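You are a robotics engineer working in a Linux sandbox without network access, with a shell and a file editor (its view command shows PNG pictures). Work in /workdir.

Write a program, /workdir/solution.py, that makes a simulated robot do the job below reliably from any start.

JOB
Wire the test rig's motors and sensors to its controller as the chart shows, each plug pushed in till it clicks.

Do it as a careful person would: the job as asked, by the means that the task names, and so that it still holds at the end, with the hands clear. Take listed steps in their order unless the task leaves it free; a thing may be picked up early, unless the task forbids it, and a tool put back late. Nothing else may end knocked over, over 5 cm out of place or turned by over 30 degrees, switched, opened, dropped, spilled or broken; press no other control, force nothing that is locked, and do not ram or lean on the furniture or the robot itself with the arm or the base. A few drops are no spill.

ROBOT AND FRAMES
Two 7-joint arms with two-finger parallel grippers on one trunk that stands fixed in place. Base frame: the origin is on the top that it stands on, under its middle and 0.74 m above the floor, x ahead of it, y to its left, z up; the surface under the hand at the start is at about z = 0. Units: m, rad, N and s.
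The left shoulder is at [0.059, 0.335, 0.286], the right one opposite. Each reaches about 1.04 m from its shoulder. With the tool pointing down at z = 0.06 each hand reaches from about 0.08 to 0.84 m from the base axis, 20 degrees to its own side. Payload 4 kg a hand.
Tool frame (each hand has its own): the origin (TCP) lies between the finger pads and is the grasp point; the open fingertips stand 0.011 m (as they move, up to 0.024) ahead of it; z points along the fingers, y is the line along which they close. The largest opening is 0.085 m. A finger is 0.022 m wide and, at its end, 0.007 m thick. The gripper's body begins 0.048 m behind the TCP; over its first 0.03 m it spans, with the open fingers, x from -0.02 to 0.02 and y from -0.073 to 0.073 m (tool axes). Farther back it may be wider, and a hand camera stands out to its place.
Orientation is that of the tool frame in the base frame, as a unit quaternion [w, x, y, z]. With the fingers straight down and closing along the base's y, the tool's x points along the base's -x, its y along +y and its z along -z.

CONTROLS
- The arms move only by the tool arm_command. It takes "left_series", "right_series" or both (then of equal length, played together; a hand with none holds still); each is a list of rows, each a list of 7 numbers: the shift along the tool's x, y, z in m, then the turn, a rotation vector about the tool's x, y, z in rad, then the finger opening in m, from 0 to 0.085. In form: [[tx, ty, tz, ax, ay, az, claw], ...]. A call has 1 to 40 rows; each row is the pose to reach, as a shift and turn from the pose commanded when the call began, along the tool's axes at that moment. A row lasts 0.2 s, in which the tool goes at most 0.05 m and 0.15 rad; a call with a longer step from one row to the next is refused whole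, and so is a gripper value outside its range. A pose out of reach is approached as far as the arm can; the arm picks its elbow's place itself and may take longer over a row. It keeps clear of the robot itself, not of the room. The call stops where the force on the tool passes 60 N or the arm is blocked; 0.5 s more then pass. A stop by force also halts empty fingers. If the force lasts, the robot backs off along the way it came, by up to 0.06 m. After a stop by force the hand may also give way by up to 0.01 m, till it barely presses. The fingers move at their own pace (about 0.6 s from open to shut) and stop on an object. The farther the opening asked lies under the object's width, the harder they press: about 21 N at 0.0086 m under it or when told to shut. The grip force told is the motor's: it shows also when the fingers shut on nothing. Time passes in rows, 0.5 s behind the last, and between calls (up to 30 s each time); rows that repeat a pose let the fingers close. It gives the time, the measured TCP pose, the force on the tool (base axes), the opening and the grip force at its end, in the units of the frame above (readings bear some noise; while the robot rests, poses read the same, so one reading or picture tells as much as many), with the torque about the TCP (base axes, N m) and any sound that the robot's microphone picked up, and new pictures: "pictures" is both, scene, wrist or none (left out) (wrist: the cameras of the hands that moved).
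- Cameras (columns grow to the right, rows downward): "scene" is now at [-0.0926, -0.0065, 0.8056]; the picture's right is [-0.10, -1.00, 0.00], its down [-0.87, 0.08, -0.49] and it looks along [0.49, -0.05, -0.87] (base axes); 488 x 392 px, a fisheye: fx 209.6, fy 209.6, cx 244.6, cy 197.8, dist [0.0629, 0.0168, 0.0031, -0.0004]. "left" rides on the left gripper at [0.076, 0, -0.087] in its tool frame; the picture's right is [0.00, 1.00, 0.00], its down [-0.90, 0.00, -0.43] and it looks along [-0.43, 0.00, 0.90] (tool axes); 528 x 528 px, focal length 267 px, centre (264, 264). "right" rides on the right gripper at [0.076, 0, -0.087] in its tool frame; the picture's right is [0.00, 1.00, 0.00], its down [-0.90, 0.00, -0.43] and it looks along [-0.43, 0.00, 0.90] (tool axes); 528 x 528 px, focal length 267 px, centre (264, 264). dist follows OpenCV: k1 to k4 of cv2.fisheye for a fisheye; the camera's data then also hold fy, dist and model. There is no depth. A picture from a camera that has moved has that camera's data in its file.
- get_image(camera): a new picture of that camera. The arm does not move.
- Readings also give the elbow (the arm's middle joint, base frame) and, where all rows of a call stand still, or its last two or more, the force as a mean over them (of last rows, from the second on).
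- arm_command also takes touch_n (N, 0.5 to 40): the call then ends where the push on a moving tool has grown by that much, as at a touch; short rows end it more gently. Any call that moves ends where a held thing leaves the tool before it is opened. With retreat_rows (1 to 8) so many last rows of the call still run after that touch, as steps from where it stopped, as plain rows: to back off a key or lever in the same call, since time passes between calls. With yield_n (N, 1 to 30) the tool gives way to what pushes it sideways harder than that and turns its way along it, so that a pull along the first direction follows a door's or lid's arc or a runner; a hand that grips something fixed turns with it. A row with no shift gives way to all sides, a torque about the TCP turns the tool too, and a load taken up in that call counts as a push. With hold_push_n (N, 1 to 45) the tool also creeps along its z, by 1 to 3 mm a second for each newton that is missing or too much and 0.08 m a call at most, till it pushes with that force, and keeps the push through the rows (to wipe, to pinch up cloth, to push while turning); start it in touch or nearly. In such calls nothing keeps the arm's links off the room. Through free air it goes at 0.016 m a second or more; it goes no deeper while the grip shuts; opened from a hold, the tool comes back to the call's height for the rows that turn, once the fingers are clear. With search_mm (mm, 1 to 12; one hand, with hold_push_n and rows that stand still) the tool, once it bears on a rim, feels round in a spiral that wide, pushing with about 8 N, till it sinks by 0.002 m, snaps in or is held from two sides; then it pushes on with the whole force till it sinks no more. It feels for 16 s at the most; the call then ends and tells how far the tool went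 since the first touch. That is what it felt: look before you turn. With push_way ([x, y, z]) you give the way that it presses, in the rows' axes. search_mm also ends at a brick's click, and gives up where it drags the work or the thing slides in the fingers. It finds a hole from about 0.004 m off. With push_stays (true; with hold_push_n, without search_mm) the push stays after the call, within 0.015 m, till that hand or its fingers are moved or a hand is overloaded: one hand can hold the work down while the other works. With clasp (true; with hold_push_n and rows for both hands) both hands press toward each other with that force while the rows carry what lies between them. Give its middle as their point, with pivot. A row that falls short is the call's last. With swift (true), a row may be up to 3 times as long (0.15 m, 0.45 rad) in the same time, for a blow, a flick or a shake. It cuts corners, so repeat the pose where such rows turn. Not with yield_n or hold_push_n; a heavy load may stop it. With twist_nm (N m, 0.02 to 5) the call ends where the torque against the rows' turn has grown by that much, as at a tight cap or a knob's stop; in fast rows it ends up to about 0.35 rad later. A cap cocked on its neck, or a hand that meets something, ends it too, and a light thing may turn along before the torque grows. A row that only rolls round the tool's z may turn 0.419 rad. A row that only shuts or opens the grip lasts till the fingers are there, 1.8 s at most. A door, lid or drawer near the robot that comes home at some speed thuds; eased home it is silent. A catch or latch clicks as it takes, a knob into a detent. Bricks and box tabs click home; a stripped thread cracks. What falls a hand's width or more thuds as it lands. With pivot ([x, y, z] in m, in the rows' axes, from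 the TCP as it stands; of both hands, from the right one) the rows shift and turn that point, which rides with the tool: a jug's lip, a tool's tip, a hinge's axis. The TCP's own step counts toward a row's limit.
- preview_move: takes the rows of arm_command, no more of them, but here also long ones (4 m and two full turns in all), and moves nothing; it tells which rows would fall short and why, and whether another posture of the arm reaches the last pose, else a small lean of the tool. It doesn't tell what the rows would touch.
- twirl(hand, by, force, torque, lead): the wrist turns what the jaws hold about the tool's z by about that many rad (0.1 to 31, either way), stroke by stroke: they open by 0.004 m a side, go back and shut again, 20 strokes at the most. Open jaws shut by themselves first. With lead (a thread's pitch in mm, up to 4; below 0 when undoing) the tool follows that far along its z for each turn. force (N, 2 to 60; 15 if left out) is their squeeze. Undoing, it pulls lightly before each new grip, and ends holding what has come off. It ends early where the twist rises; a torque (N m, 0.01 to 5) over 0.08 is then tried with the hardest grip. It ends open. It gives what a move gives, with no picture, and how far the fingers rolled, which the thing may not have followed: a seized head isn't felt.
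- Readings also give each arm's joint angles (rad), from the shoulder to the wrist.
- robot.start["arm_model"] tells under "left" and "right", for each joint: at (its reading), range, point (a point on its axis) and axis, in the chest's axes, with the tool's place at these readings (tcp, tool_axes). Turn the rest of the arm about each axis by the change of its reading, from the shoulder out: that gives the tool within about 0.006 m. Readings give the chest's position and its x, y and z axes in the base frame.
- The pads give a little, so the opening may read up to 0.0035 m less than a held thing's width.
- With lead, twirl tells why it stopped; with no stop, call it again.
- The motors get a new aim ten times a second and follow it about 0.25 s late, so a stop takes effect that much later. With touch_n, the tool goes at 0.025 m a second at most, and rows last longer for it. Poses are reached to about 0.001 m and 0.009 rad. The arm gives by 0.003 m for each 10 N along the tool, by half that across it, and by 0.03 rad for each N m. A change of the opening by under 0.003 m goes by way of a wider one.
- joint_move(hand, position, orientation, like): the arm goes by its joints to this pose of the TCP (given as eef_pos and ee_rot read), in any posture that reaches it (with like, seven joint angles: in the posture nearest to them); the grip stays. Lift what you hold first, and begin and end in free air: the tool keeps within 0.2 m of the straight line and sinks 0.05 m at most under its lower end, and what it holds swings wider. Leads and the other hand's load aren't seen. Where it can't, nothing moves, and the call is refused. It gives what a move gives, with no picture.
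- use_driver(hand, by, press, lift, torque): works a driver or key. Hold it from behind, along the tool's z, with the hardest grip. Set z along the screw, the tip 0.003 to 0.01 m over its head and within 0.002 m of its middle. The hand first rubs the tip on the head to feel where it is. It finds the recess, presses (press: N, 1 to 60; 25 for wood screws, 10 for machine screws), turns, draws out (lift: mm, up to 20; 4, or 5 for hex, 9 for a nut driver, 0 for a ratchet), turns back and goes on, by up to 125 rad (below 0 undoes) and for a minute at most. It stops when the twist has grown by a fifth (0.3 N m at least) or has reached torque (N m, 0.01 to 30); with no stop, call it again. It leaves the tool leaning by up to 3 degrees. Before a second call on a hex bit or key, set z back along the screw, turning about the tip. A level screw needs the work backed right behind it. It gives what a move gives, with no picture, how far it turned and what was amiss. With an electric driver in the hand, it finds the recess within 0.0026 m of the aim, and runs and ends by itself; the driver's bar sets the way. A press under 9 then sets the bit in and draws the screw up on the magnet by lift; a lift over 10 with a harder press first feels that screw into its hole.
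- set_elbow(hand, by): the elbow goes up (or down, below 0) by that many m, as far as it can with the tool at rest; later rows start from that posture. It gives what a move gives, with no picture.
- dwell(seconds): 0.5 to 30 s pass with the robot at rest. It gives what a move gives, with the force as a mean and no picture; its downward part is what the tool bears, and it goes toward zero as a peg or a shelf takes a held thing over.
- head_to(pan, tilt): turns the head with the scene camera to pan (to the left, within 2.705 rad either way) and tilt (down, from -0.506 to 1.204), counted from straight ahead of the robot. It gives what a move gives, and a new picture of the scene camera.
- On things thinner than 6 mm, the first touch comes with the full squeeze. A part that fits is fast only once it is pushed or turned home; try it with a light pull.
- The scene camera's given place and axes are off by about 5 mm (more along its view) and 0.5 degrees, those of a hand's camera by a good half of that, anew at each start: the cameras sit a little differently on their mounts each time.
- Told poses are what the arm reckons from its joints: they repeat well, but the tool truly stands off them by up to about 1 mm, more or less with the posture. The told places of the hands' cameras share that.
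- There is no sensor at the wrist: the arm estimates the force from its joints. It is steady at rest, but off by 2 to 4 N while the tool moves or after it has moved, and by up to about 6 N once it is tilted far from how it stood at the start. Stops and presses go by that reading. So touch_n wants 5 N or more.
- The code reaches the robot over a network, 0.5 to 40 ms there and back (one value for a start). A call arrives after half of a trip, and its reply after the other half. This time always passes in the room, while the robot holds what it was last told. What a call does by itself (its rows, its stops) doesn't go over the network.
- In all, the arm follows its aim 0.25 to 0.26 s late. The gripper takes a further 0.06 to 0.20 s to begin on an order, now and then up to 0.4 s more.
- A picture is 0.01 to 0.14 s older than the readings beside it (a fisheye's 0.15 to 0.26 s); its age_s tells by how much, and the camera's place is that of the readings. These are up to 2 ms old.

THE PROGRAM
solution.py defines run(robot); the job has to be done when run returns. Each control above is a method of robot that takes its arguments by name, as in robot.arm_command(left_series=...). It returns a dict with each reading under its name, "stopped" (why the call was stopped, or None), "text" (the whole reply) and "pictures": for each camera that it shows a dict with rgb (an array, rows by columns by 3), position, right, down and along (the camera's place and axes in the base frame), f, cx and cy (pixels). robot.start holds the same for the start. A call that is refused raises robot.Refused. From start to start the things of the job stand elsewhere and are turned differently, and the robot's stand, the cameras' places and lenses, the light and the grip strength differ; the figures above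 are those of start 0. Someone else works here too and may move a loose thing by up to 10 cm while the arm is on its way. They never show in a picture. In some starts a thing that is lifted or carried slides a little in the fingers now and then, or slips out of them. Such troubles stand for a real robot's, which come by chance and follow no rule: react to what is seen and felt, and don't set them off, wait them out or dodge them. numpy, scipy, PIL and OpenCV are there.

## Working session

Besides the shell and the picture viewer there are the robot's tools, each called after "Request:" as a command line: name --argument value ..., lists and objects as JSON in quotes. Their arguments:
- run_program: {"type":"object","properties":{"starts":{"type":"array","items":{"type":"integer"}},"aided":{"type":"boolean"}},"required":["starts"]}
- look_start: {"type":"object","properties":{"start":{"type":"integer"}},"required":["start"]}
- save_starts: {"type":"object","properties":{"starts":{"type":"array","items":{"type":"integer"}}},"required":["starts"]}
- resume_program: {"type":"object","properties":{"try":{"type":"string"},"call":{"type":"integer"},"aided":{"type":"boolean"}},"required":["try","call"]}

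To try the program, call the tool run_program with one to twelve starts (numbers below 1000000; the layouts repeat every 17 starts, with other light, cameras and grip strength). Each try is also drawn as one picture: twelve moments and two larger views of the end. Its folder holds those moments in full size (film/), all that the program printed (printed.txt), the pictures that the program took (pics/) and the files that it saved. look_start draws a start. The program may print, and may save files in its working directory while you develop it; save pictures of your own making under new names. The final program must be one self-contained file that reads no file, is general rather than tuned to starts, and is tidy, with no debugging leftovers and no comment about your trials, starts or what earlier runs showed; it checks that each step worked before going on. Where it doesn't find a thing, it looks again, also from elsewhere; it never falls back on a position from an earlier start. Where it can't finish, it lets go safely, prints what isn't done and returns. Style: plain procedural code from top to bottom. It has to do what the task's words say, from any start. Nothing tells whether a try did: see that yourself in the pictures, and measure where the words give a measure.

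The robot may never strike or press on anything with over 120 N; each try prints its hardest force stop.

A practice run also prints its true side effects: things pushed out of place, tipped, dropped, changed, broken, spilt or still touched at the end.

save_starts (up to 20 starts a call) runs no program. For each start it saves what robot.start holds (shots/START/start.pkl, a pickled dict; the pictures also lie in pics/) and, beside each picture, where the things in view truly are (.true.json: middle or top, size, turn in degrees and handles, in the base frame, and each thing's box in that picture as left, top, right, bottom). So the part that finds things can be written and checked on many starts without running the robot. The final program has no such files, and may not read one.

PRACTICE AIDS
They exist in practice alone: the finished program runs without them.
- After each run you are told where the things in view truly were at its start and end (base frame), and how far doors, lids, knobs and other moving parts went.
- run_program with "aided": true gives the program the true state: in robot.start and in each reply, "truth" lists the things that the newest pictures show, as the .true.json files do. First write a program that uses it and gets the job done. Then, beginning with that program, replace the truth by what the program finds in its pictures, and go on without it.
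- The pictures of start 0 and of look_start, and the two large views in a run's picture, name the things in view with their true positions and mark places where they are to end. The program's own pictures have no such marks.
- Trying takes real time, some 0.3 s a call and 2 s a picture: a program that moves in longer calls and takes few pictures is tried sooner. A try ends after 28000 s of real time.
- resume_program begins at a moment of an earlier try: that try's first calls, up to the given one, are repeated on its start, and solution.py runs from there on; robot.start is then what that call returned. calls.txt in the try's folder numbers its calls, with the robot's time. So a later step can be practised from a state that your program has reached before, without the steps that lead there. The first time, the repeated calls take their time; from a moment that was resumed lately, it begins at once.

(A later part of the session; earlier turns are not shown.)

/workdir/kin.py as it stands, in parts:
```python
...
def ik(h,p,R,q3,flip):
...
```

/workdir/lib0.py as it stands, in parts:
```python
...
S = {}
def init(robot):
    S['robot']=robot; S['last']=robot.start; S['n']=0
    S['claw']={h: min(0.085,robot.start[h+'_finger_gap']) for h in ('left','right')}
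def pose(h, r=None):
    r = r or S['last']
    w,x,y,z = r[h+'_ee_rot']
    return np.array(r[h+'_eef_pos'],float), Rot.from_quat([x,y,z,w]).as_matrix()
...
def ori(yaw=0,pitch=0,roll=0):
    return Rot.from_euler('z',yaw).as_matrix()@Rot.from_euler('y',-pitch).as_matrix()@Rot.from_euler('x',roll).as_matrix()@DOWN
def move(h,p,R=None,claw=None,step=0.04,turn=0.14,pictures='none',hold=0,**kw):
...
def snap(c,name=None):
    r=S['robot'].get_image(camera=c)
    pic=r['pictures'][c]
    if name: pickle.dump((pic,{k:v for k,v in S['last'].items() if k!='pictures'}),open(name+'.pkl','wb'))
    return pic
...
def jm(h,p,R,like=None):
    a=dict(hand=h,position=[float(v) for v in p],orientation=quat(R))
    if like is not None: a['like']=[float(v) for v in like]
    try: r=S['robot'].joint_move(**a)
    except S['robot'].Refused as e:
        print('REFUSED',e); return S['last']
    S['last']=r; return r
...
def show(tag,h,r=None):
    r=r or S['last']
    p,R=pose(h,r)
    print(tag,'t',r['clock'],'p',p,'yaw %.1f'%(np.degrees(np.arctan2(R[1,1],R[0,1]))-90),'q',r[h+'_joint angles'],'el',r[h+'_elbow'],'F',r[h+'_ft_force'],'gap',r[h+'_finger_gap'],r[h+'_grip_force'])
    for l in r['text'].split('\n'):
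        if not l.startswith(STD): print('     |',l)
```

View /workdir/tmp/a.png

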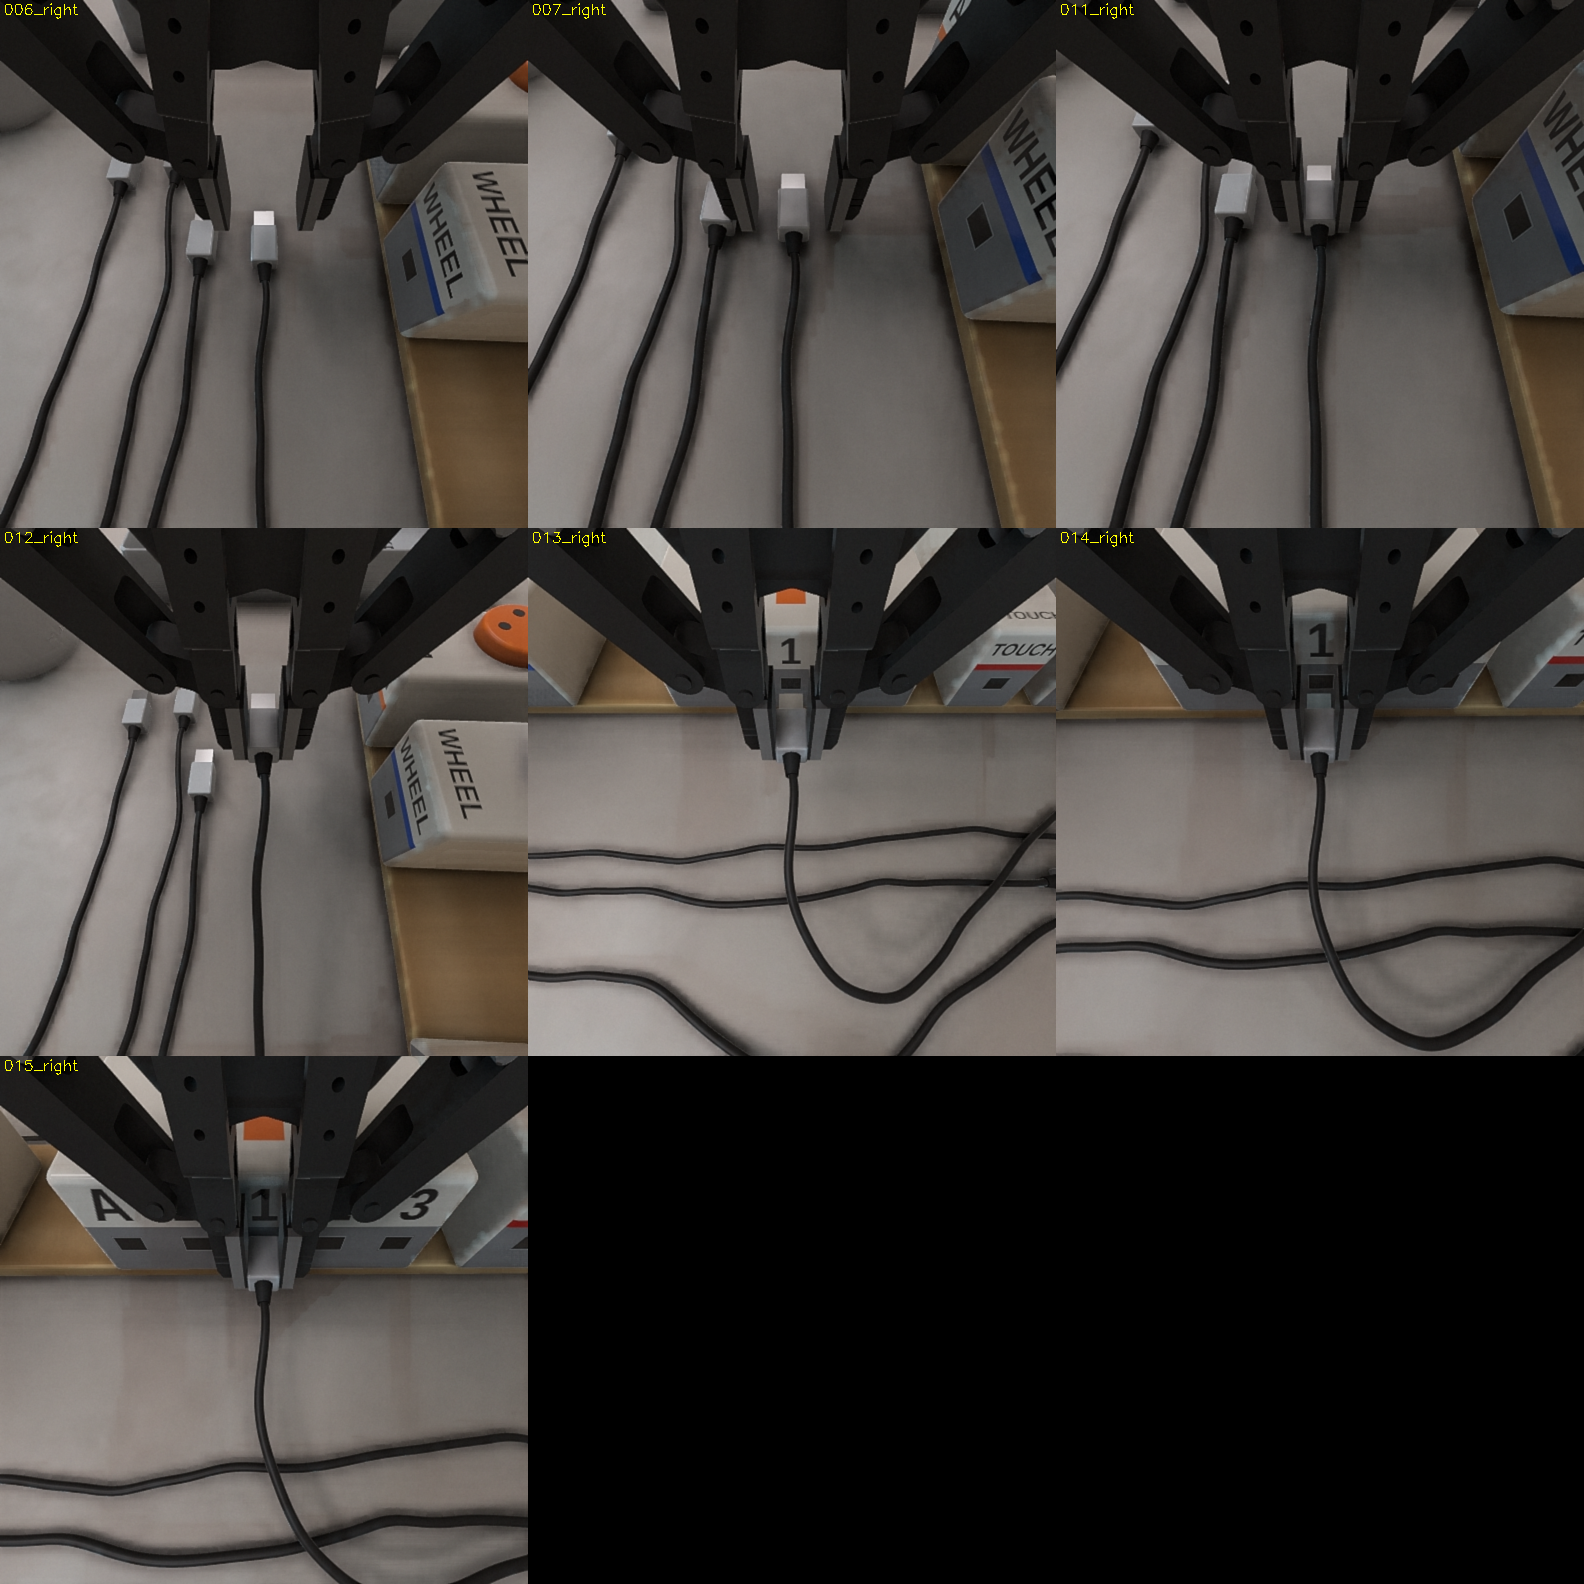

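View /workdir/tmp/b.png

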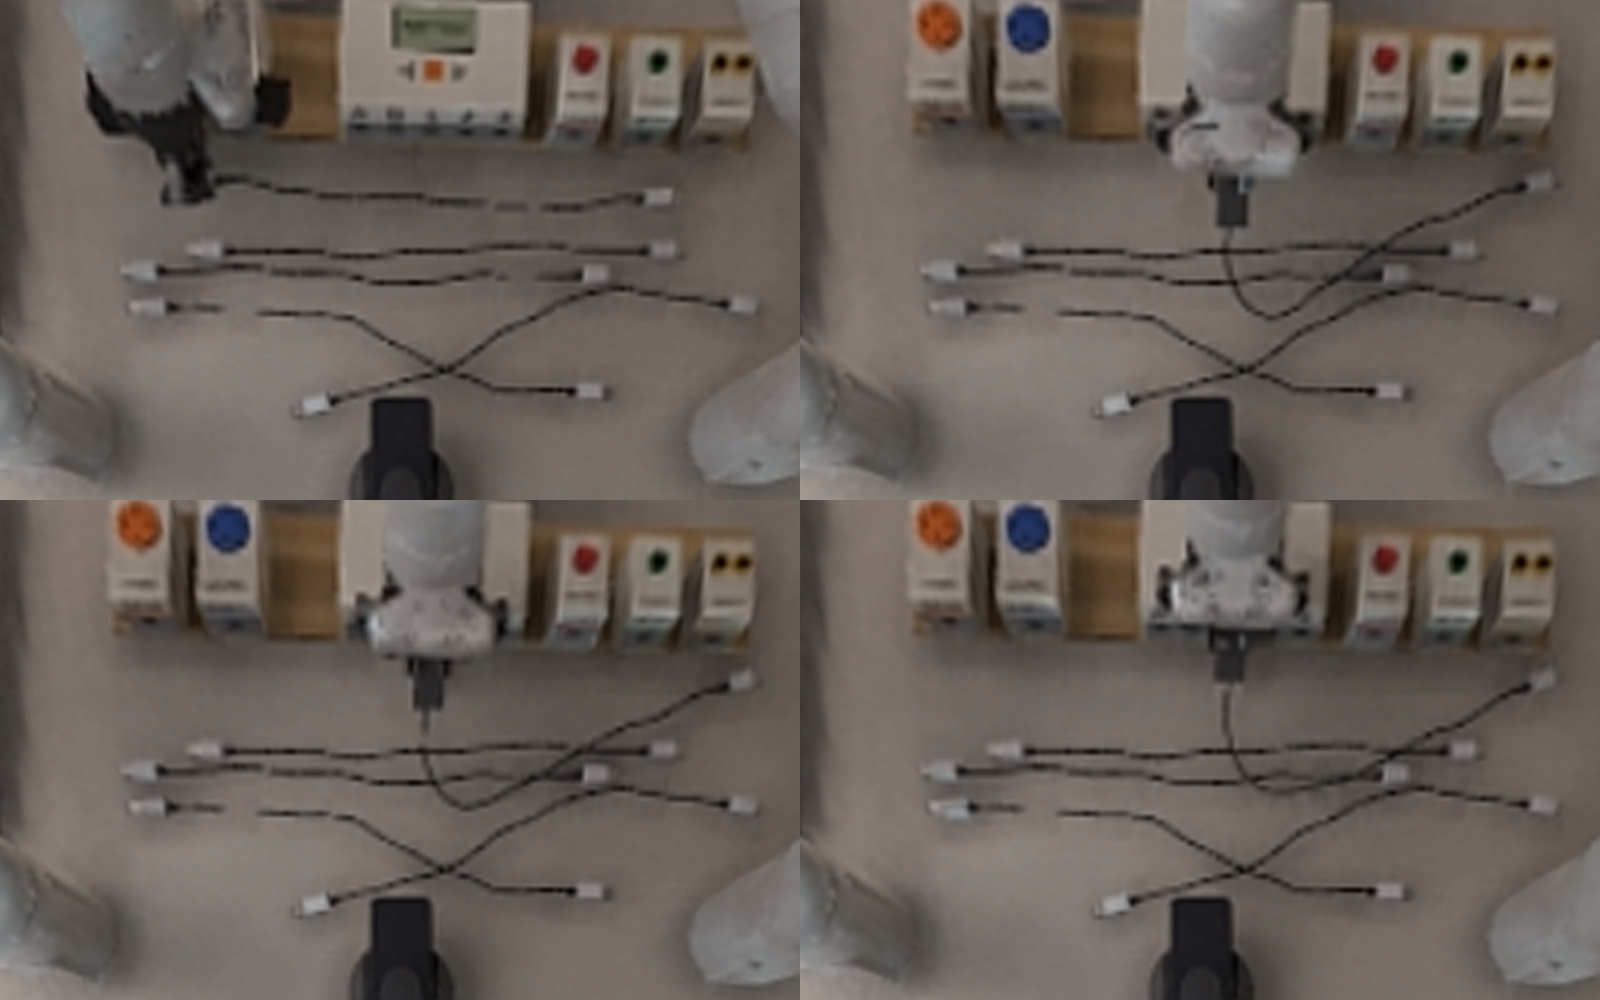

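```bash
cd /workdir; cat runs/003_start0/calls.txt | tail -4; cat lib0.py > solution.py; cat >> solution.py <<'E'
import time
def run(robot):
    init(robot); h='right'; S['claw'][h]=0.0
    R=ori(np.radians(-2)); n=np.array([np.cos(-0.035),np.sin(-0.035),0]); t=np.array([-n[1],n[0],0])
    p0=np.array([0.310,-0.0263,0.0553])
    t0=time.time()
    for dy,dz in ((0,0),(1,0),(2,0),(3,0),(-1,0),(-2,0),(-3,0),(0,1),(0,2),(0,3),(0,-1),(0,-2),(0,-3)):
        p=p0+t*dy/1000+np.array([0,0,dz/1000])
        move(h,p,R); move(h,p,R)
        a=pose(h)[0]
        r=move(h,a+n*0.012,R,step=0.001,touch_n=7)
        b=pose(h)[0]
        print(dy,dz,'start',(a-p0)*1000,'end',(b-p0)*1000,r['right_ft_force'],r['stopped'] is not None,[l for l in r['text'].split('\n') if 'heard' in l])
        move(h,b-n*0.012,R,step=0.004)
    print('real',time.time()-t0, S['last']['clock'])
    move(h,p0,R); move(h,p0,R)
    move(h,p0+n*0.011,R,step=0.002)
    for k in range(12):
        move(h,pose(h)[0]+n*0.0012,R,hold=2); show('in',h)
        if S['last']['right_ft_force'][0]<-20 or abs(S['last']['right_ft_force'][0])>20: break
    snap('right')
    for k in range(9):
        move(h,pose(h)[0]-n*0.0015,R,hold=2); show('out',h)
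    snap('right')
E
```

```text
11 27.3 s arm_command
12 28.2 s arm_command
13 31.8 s arm_command
14 32.9 s dwell
```

Request:
resume_program --try "003_start0" --call 12

```text
start 0: the program ran to its end; ended at 131 s after 78 calls; force stops 0; side effects: rig5 lead a is still touched; picture: runs/004_start0/film.png
truly, at the start (base frame, m): black lead middle [0.16, -0.123, 0.003]; lead plug middle [0.088, 0.084, 0.007], turned 16.0 degrees; lead plug middle [0.186, -0.334, 0.007], turned 171.0 degrees; black lead middle [0.15, 0.028, 0.004]; lead plug middle [0.184, 0.243, 0.007], turned 2.0 degrees; lead plug middle [0.102, -0.185, 0.007], turned 178.0 degrees; black lead middle [0.217, 0.031, 0.003]; lead plug middle [0.22, 0.253, 0.007], turned -1.0 degrees; lead plug middle [0.216, -0.19, 0.007], turned -180.0 degrees; black lead middle [0.242, -0.035, 0.003]; lead plug middle [0.244, 0.187, 0.007], turned -1.0 degrees; black lead middle [0.286, -0.038, 0.003]; lead plug middle [0.281, 0.184, 0.007], turned 1.0 degrees; lead plug middle [0.291, -0.259, 0.007], turned -179.0 degrees; wiring chart middle [0.582, -0.005, 0.133], turned -88.0 degrees; test rig middle [0.401, -0.029, 0.043], turned -92.0 degrees
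truly, at the end (base frame, m): black lead middle [0.16, -0.123, 0.003]; lead plug middle [0.088, 0.084, 0.007], turned 16.0 degrees; lead plug middle [0.186, -0.334, 0.007], turned 171.0 degrees; black lead middle [0.15, 0.028, 0.004]; lead plug middle [0.102, -0.185, 0.007], turned 178.0 degrees; black lead middle [0.217, 0.031, 0.003]; lead plug middle [0.22, 0.253, 0.007], turned -1.0 degrees; lead plug middle [0.216, -0.19, 0.007], turned -180.0 degrees; black lead middle [0.241, -0.035, 0.003]; lead plug middle [0.239, 0.187, 0.007], turned 1.0 degrees; black lead middle [0.242, -0.143, 0.014]; lead plug middle [0.328, -0.027, 0.036], turned -92.0 degrees; test rig middle [0.401, -0.029, 0.043], turned -92.0 degrees; wiring chart middle [0.582, -0.005, 0.133], turned -88.0 degrees; cleaning caddy middle [0.33, 0.485, 0.023], turned -90.0 degrees; red divider middle [0.28, 0.632, 0.034], turned 0.0 degrees
  0.0555] yaw -1.7 q [0.468, 0.684, -0.562, 1.977, -2.543, -0.648, -1.45] el [0.298, -0.2172, 0.614] F [-8.2, -0.2, 1.7] gap 0.0147 20.6
in t 116.7 p [ 0.325  -0.0271  0.0556] yaw -2.3 q [0.463, 0.686, -0.562, 1.977, -2.546, -0.644, -1.452] el [0.2988, -0.2179, 0.6141] F [-9.6, -0.9, 4.1] gap 0.0147 20.8
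in t 117.8 p [ 0.3277 -0.0271  0.0556] yaw -2.2 q [0.459, 0.688, -0.562, 1.972, -2.545, -0.649, -1.445] el [0.3, -0.2189, 0.6131] F [-7.4, -1.8, 2.2] gap 0.0147 21.1
     | heard: snap
in t 119.0 p [ 0.3285 -0.0271  0.0553] yaw -2.1 q [0.457, 0.689, -0.562, 1.97, -2.545, -0.651, -1.442] el [0.3, -0.2189, 0.6131] F [-8.2, -1.9, 2.5] gap 0.0147 21.2
in t 120.1 p [ 0.329  -0.0272  0.0558] yaw -1.9 q [0.449, 0.695, -0.571, 1.96, -2.552, -0.663, -1.428] el [0.3031, -0.2199, 0.6112] F [-9.9, -0.4, 2.9] gap 0.0147 20.8
in t 121.2 p [ 0.3289 -0.0274  0.0556] yaw -1.7 q [0.45, 0.689, -0.567, 1.972, -2.543, -0.648, -1.433] el [0.3009, -0.2202, 0.6129] F [-11.6, -2.1, 4.5] gap 0.0147 21.2
out t 122.4 p [ 0.3289 -0.0273  0.0556] yaw -1.8 q [0.454, 0.689, -0.565, 1.97, -2.545, -0.649, -1.436] el [0.3009, -0.2202, 0.6129] F [-9.7, 0.2, 4.5] gap 0.0147 21.2
out t 123.5 p [ 0.3289 -0.0271  0.0556] yaw -2.2 q [0.457, 0.688, -0.562, 1.97, -2.543, -0.648, -1.445] el [0.3001, -0.219, 0.613] F [-6.4, 0.9, 2.6] gap 0.0147 20.7
out t 124.6 p [ 0.3289 -0.027   0.0556] yaw -2.1 q [0.461, 0.693, -0.564, 1.96, -2.546, -0.665, -1.44] el [0.3009, -0.2181, 0.6119] F [-5.4, 1.3, 0.7] gap 0.0147 21.1
out t 125.8 p [ 0.3287 -0.0272  0.0555] yaw -2.1 q [0.463, 0.686, -0.559, 1.974, -2.538, -0.644, -1.449] el [0.2989, -0.218, 0.6141] F [-1.4, 0.7, -0.2] gap 0.0147 20.6
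out t 126.9 p [ 0.3288 -0.0272  0.0556] yaw -2.1 q [0.456, 0.689, -0.564, 1.969, -2.545, -0.651, -1.44] el [0.3011, -0.219, 0.613] F [2.9, -0.2, -1.1] gap 0.0147 20.8
out t 128.0 p [ 0.3287 -0.0272  0.0556] yaw -2.2 q [0.459, 0.688, -0.56, 1.972, -2.541, -0.646, -1.447] el [0.3, -0.2191, 0.6129] F [6.5, 0.6, -3.3] gap 0.0147 20.5
out t 129.1 p [ 0.3288 -0.0272  0.0558] yaw -2.3 q [0.447, 0.691, -0.569, 1.967, -2.552, -0.653, -1.435] el [0.3019, -0.2212, 0.6121] F [8.3, 0.8, -2.7] gap 0.0147 20.9
out t 130.2 p [ 0.3269 -0.0272  0.0556] yaw -1.9 q [0.463, 0.688, -0.562, 1.97, -2.543, -0.654, -1.447] el [0.2999, -0.2171, 0.613] F [9.9, -0.1, -2.8] gap 0.0147 20.1
out t 131.4 p [ 0.3261 -0.0272  0.0553] yaw -1.9 q [0.464, 0.688, -0.562, 1.972, -2.543, -0.653, -1.45] el [0.2991, -0.217, 0.613] F [10.3, -0.6, -2.3] gap 0.0147 21.1
```

```bash
cd /workdir; ls runs; cat runs/004*/printed.txt | sed -e 's/q \[.*\] el \[[^]]*\]//' 
```

```text
002_start0
003_start0
004_start0
0 0 start [0.1 0.  0.2] end [11.4 -0.7  0.1] [-3.2, -0.6, 1.9] False []
1 0 start [-0.4  1.5  1.1] end [ 9.4 -0.9  0. ] [-3.3, -0.9, 2.0] False []
2 0 start [0.2 1.4 0.4] end [5.9 2.3 0.1] [-0.1, 1.4, -0.3] True []
3 0 start [0.4 2.9 0.1] end [ 6.   3.2 -0.4] [0.4, 0.9, 1.0] True []
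-1 0 start [-0.8 -0.9  0.5] end [10.2 -0.8  0.1] [-3.7, -0.5, 0.8] False []
-2 0 start [-0.4 -1.9 -0.1] end [ 9.8 -1.5  0.3] [-4.8, 1.0, 0.8] False []
-3 0 start [-0.6 -2.8  0. ] end [ 5.9 -3.8 -0.5] [-0.9, 1.5, -0.5] True []
0 1 start [-0.4  0.9  0.9] end [ 9.8 -0.5  0.1] [-4.8, -1.2, 0.0] False []
0 2 start [-0.3  0.9  2.3] end [ 9.7 -0.4  0.6] [-4.3, -1.1, -2.8] False []
0 3 start [-0.5  0.9  2.9] end [ 7.8 -0.2  1.6] [0.6, -0.3, -2.4] True []
0 -1 start [-0.2  0.5 -0.9] end [ 9.8 -0.6  0.3] [-2.8, -3.3, 2.8] False []
0 -2 start [ 0.8  0.6 -1.6] end [ 7.5 -0.1 -1.5] [-1.5, 0.1, 0.6] True []
0 -3 start [-0.8  0.4 -3.6] end [ 5.9  0.5 -3.6] [0.5, -1.2, 1.0] True []
real 205.9363992214203 104.5
in t 108.8 p [ 0.3203 -0.0268  0.0558] yaw -2.1  F [-5.6, -0.4, 0.9] gap 0.0147 20.6
in t 110.0 p [ 0.3221 -0.0269  0.0555] yaw -2.2  F [-2.9, 0.6, 0.6] gap 0.0147 21.2
in t 111.1 p [ 0.3225 -0.0269  0.0556] yaw -1.6  F [-1.9, 0.1, 1.4] gap 0.0147 21.1
in t 112.2 p [ 0.3229 -0.0267  0.0556] yaw -2.1  F [-3.8, 0.8, 1.2] gap 0.0147 21.1
in t 113.3 p [ 0.3237 -0.0268  0.0557] yaw -1.9  F [-6.5, 0.3, 2.0] gap 0.0147 20.5
in t 114.5 p [ 0.324  -0.0268  0.0557] yaw -1.9  F [-7.5, 0.5, 2.0] gap 0.0147 20.9
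in t 115.6 p [ 0.3241 -0.027   0.0555] yaw -1.7  F [-8.2, -0.2, 1.7] gap 0.0147 20.6
in t 116.7 p [ 0.325  -0.0271  0.0556] yaw -2.3  F [-9.6, -0.9, 4.1] gap 0.0147 20.8
in t 117.8 p [ 0.3277 -0.0271  0.0556] yaw -2.2  F [-7.4, -1.8, 2.2] gap 0.0147 21.1
     | heard: snap
in t 119.0 p [ 0.3285 -0.0271  0.0553] yaw -2.1  F [-8.2, -1.9, 2.5] gap 0.0147 21.2
in t 120.1 p [ 0.329  -0.0272  0.0558] yaw -1.9  F [-9.9, -0.4, 2.9] gap 0.0147 20.8
in t 121.2 p [ 0.3289 -0.0274  0.0556] yaw -1.7  F [-11.6, -2.1, 4.5] gap 0.0147 21.2
out t 122.4 p [ 0.3289 -0.0273  0.0556] yaw -1.8  F [-9.7, 0.2, 4.5] gap 0.0147 21.2
out t 123.5 p [ 0.3289 -0.0271  0.0556] yaw -2.2  F [-6.4, 0.9, 2.6] gap 0.0147 20.7
out t 124.6 p [ 0.3289 -0.027   0.0556] yaw -2.1  F [-5.4, 1.3, 0.7] gap 0.0147 21.1
out t 125.8 p [ 0.3287 -0.0272  0.0555] yaw -2.1  F [-1.4, 0.7, -0.2] gap 0.0147 20.6
out t 126.9 p [ 0.3288 -0.0272  0.0556] yaw -2.1  F [2.9, -0.2, -1.1] gap 0.0147 20.8
out t 128.0 p [ 0.3287 -0.0272  0.0556] yaw -2.2  F [6.5, 0.6, -3.3] gap 0.0147 20.5
out t 129.1 p [ 0.3288 -0.0272  0.0558] yaw -2.3  F [8.3, 0.8, -2.7] gap 0.0147 20.9
out t 130.2 p [ 0.3269 -0.0272  0.0556] yaw -1.9  F [9.9, -0.1, -2.8] gap 0.0147 20.1
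out t 131.4 p [ 0.3261 -0.0272  0.0553] yaw -1.9  F [10.3, -0.6, -2.3] gap 0.0147 21.1
```

```bash
cd /workdir; python3 - <<'E'
from kin import *
np.set_printoptions(precision=2,suppress=True)
for h,s in (('left',1),('right',-1)):
    for p,R in (([0.33,0.12*s,0.28],ori()),([0.5,0.3*s,0.45],ori()),([0.5,0.25*s,0.6],ori(0,0.9)),([0.45,0.3*s,0.5],ori(0,0.6))):
        for q3 in (-0.7,-1.2):
            print(h,p,ik(h,p,R,q3,1))
E
cat lib0.py > solution.py; cat >> solution.py <<'E'
import time
def preview(h,poses):
    p0,R0=pose(h)
    rows=[[*map(float,R0.T@(np.array(p)-p0)),*map(float,Rot.from_matrix(R0.T@R).as_rotvec()),0.03] for p,R in poses]
    t=time.time(); r=S['robot'].preview_move(**{h+'_series':rows}); print('PREVIEW %.1fs'%(time.time()-t),{k:v for k,v in r.items() if k!='pictures'})
def run(robot):
    init(robot); t0=time.time(); print('wall',time.time())
    robot.head_to(pan=0.0,tilt=1.1)
    rig=[t for t in robot.start['truth'] if t['name']=='test rig']
    cx,cy=rig[0]['centre'][:2] if rig else (0.41,-0.05)
    f=cx-0.059
    jm('left',[0.45,0.25,0.40],ori(),[-0.3,0.3,-0.8,1.3,-2.9,-1.6,-0.4]); show('flipL','left')
    jm('right',[0.36,-0.10,0.28],ori(),[0.2,0.3,-0.8,1.7,-2.85,-1.25,-1.0]); show('flipR','right')
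    for h,s in (('right',-1),('left',1)):
        if h=='left':
            move('right',[0.5,-0.28,0.45],ori(0,0.3)); show('park','right')
        move(h,[0.36,cy+0.05*s,0.28],ori(),pictures='wrist'); show('over',h)
        if h=='right':
            move(h,[0.50,cy,0.36],ori(0,0.3),pictures='wrist'); show('chart',h)
        move(h,[f-0.05,np.clip(cy+0.12*s,-0.15,0.15),0.13],ori(0,0.35),pictures='wrist'); show('rig',h)
        move(h,[f-0.05,cy-0.12*s,0.13],ori(0,0.35),pictures='wrist'); show('rig',h)
        move(h,[0.3,cy-0.12*s,0.3],ori(0,0.0),pictures='wrist',claw=0.026); show('over2',h)
        preview(h,[([0.22,-0.25*s,0.1],ori(-s*1.57)),([0.22,-0.25*s,0.028],ori(-s*1.57)),([0.3,-0.3*s,0.06],ori()),([0.3,-0.45*s,0.06],ori())])
        move(h,[0.22,-0.2*s,0.13],ori(-s*1.57),pictures='wrist'); show('cross',h)
    print('real',time.time()-t0,time.time())
E
```

```text
left [0.33, 0.12, 0.28] (array([ 0.06,  0.17, -0.7 ,  1.81, -3.02, -1.2 , -0.79]), np.float64(2.5561052951352517e-07), array([0.13, 0.33, 0.7 ]))
left [0.33, 0.12, 0.28] (array([-0.29,  0.3 , -1.2 ,  1.8 , -2.84, -1.24, -0.99]), np.float64(9.075584631860143e-07), array([0.17, 0.37, 0.69]))
left [0.5, 0.3, 0.45] (array([-0.32,  0.4 , -0.7 ,  0.98, -2.88, -1.84, -0.27]), np.float64(1.8185483562870819e-07), array([0.21, 0.39, 0.68]))
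left [0.5, 0.3, 0.45] (array([-0.49,  0.53, -1.2 ,  0.98, -2.62, -1.91, -0.46]), np.float64(1.7655774959375927e-07), array([0.24, 0.44, 0.65]))
left [0.5, 0.25, 0.6] (array([-0.82, -0.32, -0.7 ,  1.45,  2.86, -1.03,  0.08]), np.float64(1.1249637459860773e-06), array([-0.04,  0.24,  0.68]))
left [0.5, 0.25, 0.6] (array([-1.05, -0.13, -1.2 ,  1.4 , -3.12, -0.77, -0.14]), np.float64(0.17840199459013076), array([0.02, 0.22, 0.69]))
left [0.45, 0.3, 0.5] (array([-1.03, -0.33, -0.7 ,  1.58,  2.74, -1.24,  0.32]), np.float64(4.6016455848697187e-07), array([-0.02,  0.21,  0.68]))
left [0.45, 0.3, 0.5] (array([-1.59, -0.35, -1.2 ,  1.57,  2.45, -1.05,  0.58]), np.float64(0.2167312608244379), array([0.03, 0.27, 0.7 ]))
right [0.33, -0.12, 0.28] (array([ 0.06,  0.17, -0.7 ,  1.81, -3.02, -1.2 , -0.79]), np.float64(2.549457417672001e-07), array([ 0.13, -0.33,  0.7 ]))
right [0.33, -0.12, 0.28] (array([-0.29,  0.3 , -1.2 ,  1.8 , -2.84, -1.24, -1.  ]), np.float64(9.091271078946934e-07), array([ 0.17, -0.37,  0.69]))
right [0.5, -0.3, 0.45] (array([-0.32,  0.4 , -0.7 ,  0.98, -2.88, -1.84, -0.27]), np.float64(1.8172944421920452e-07), array([ 0.21, -0.39,  0.68]))
right [0.5, -0.3, 0.45] (array([-0.49,  0.53, -1.2 ,  0.98, -2.62, -1.91, -0.46]), np.float64(1.7609004151053804e-07), array([ 0.24, -0.44,  0.65]))
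right [0.5, -0.25, 0.6] (array([-0.82, -0.32, -0.7 ,  1.45,  2.87, -1.03,  0.07]), np.float64(1.066483531873576e-06), array([-0.04, -0.24,  0.68]))
right [0.5, -0.25, 0.6] (array([-1.26, -0.26, -1.2 ,  1.4 ,  2.82, -0.81,  0.1 ]), np.float64(0.17332732157749728), array([ 0.02, -0.29,  0.7 ]))
right [0.45, -0.3, 0.5] (array([-1.03, -0.33, -0.7 ,  1.58,  2.74, -1.24,  0.32]), np.float64(4.317801964196071e-07), array([-0.02, -0.21,  0.68]))
right [0.45, -0.3, 0.5] (array([-1.59, -0.35, -1.2 ,  1.57,  2.45, -1.05,  0.58]), np.float64(0.21602298471674192), array([ 0.03, -0.27,  0.7 ]))
```

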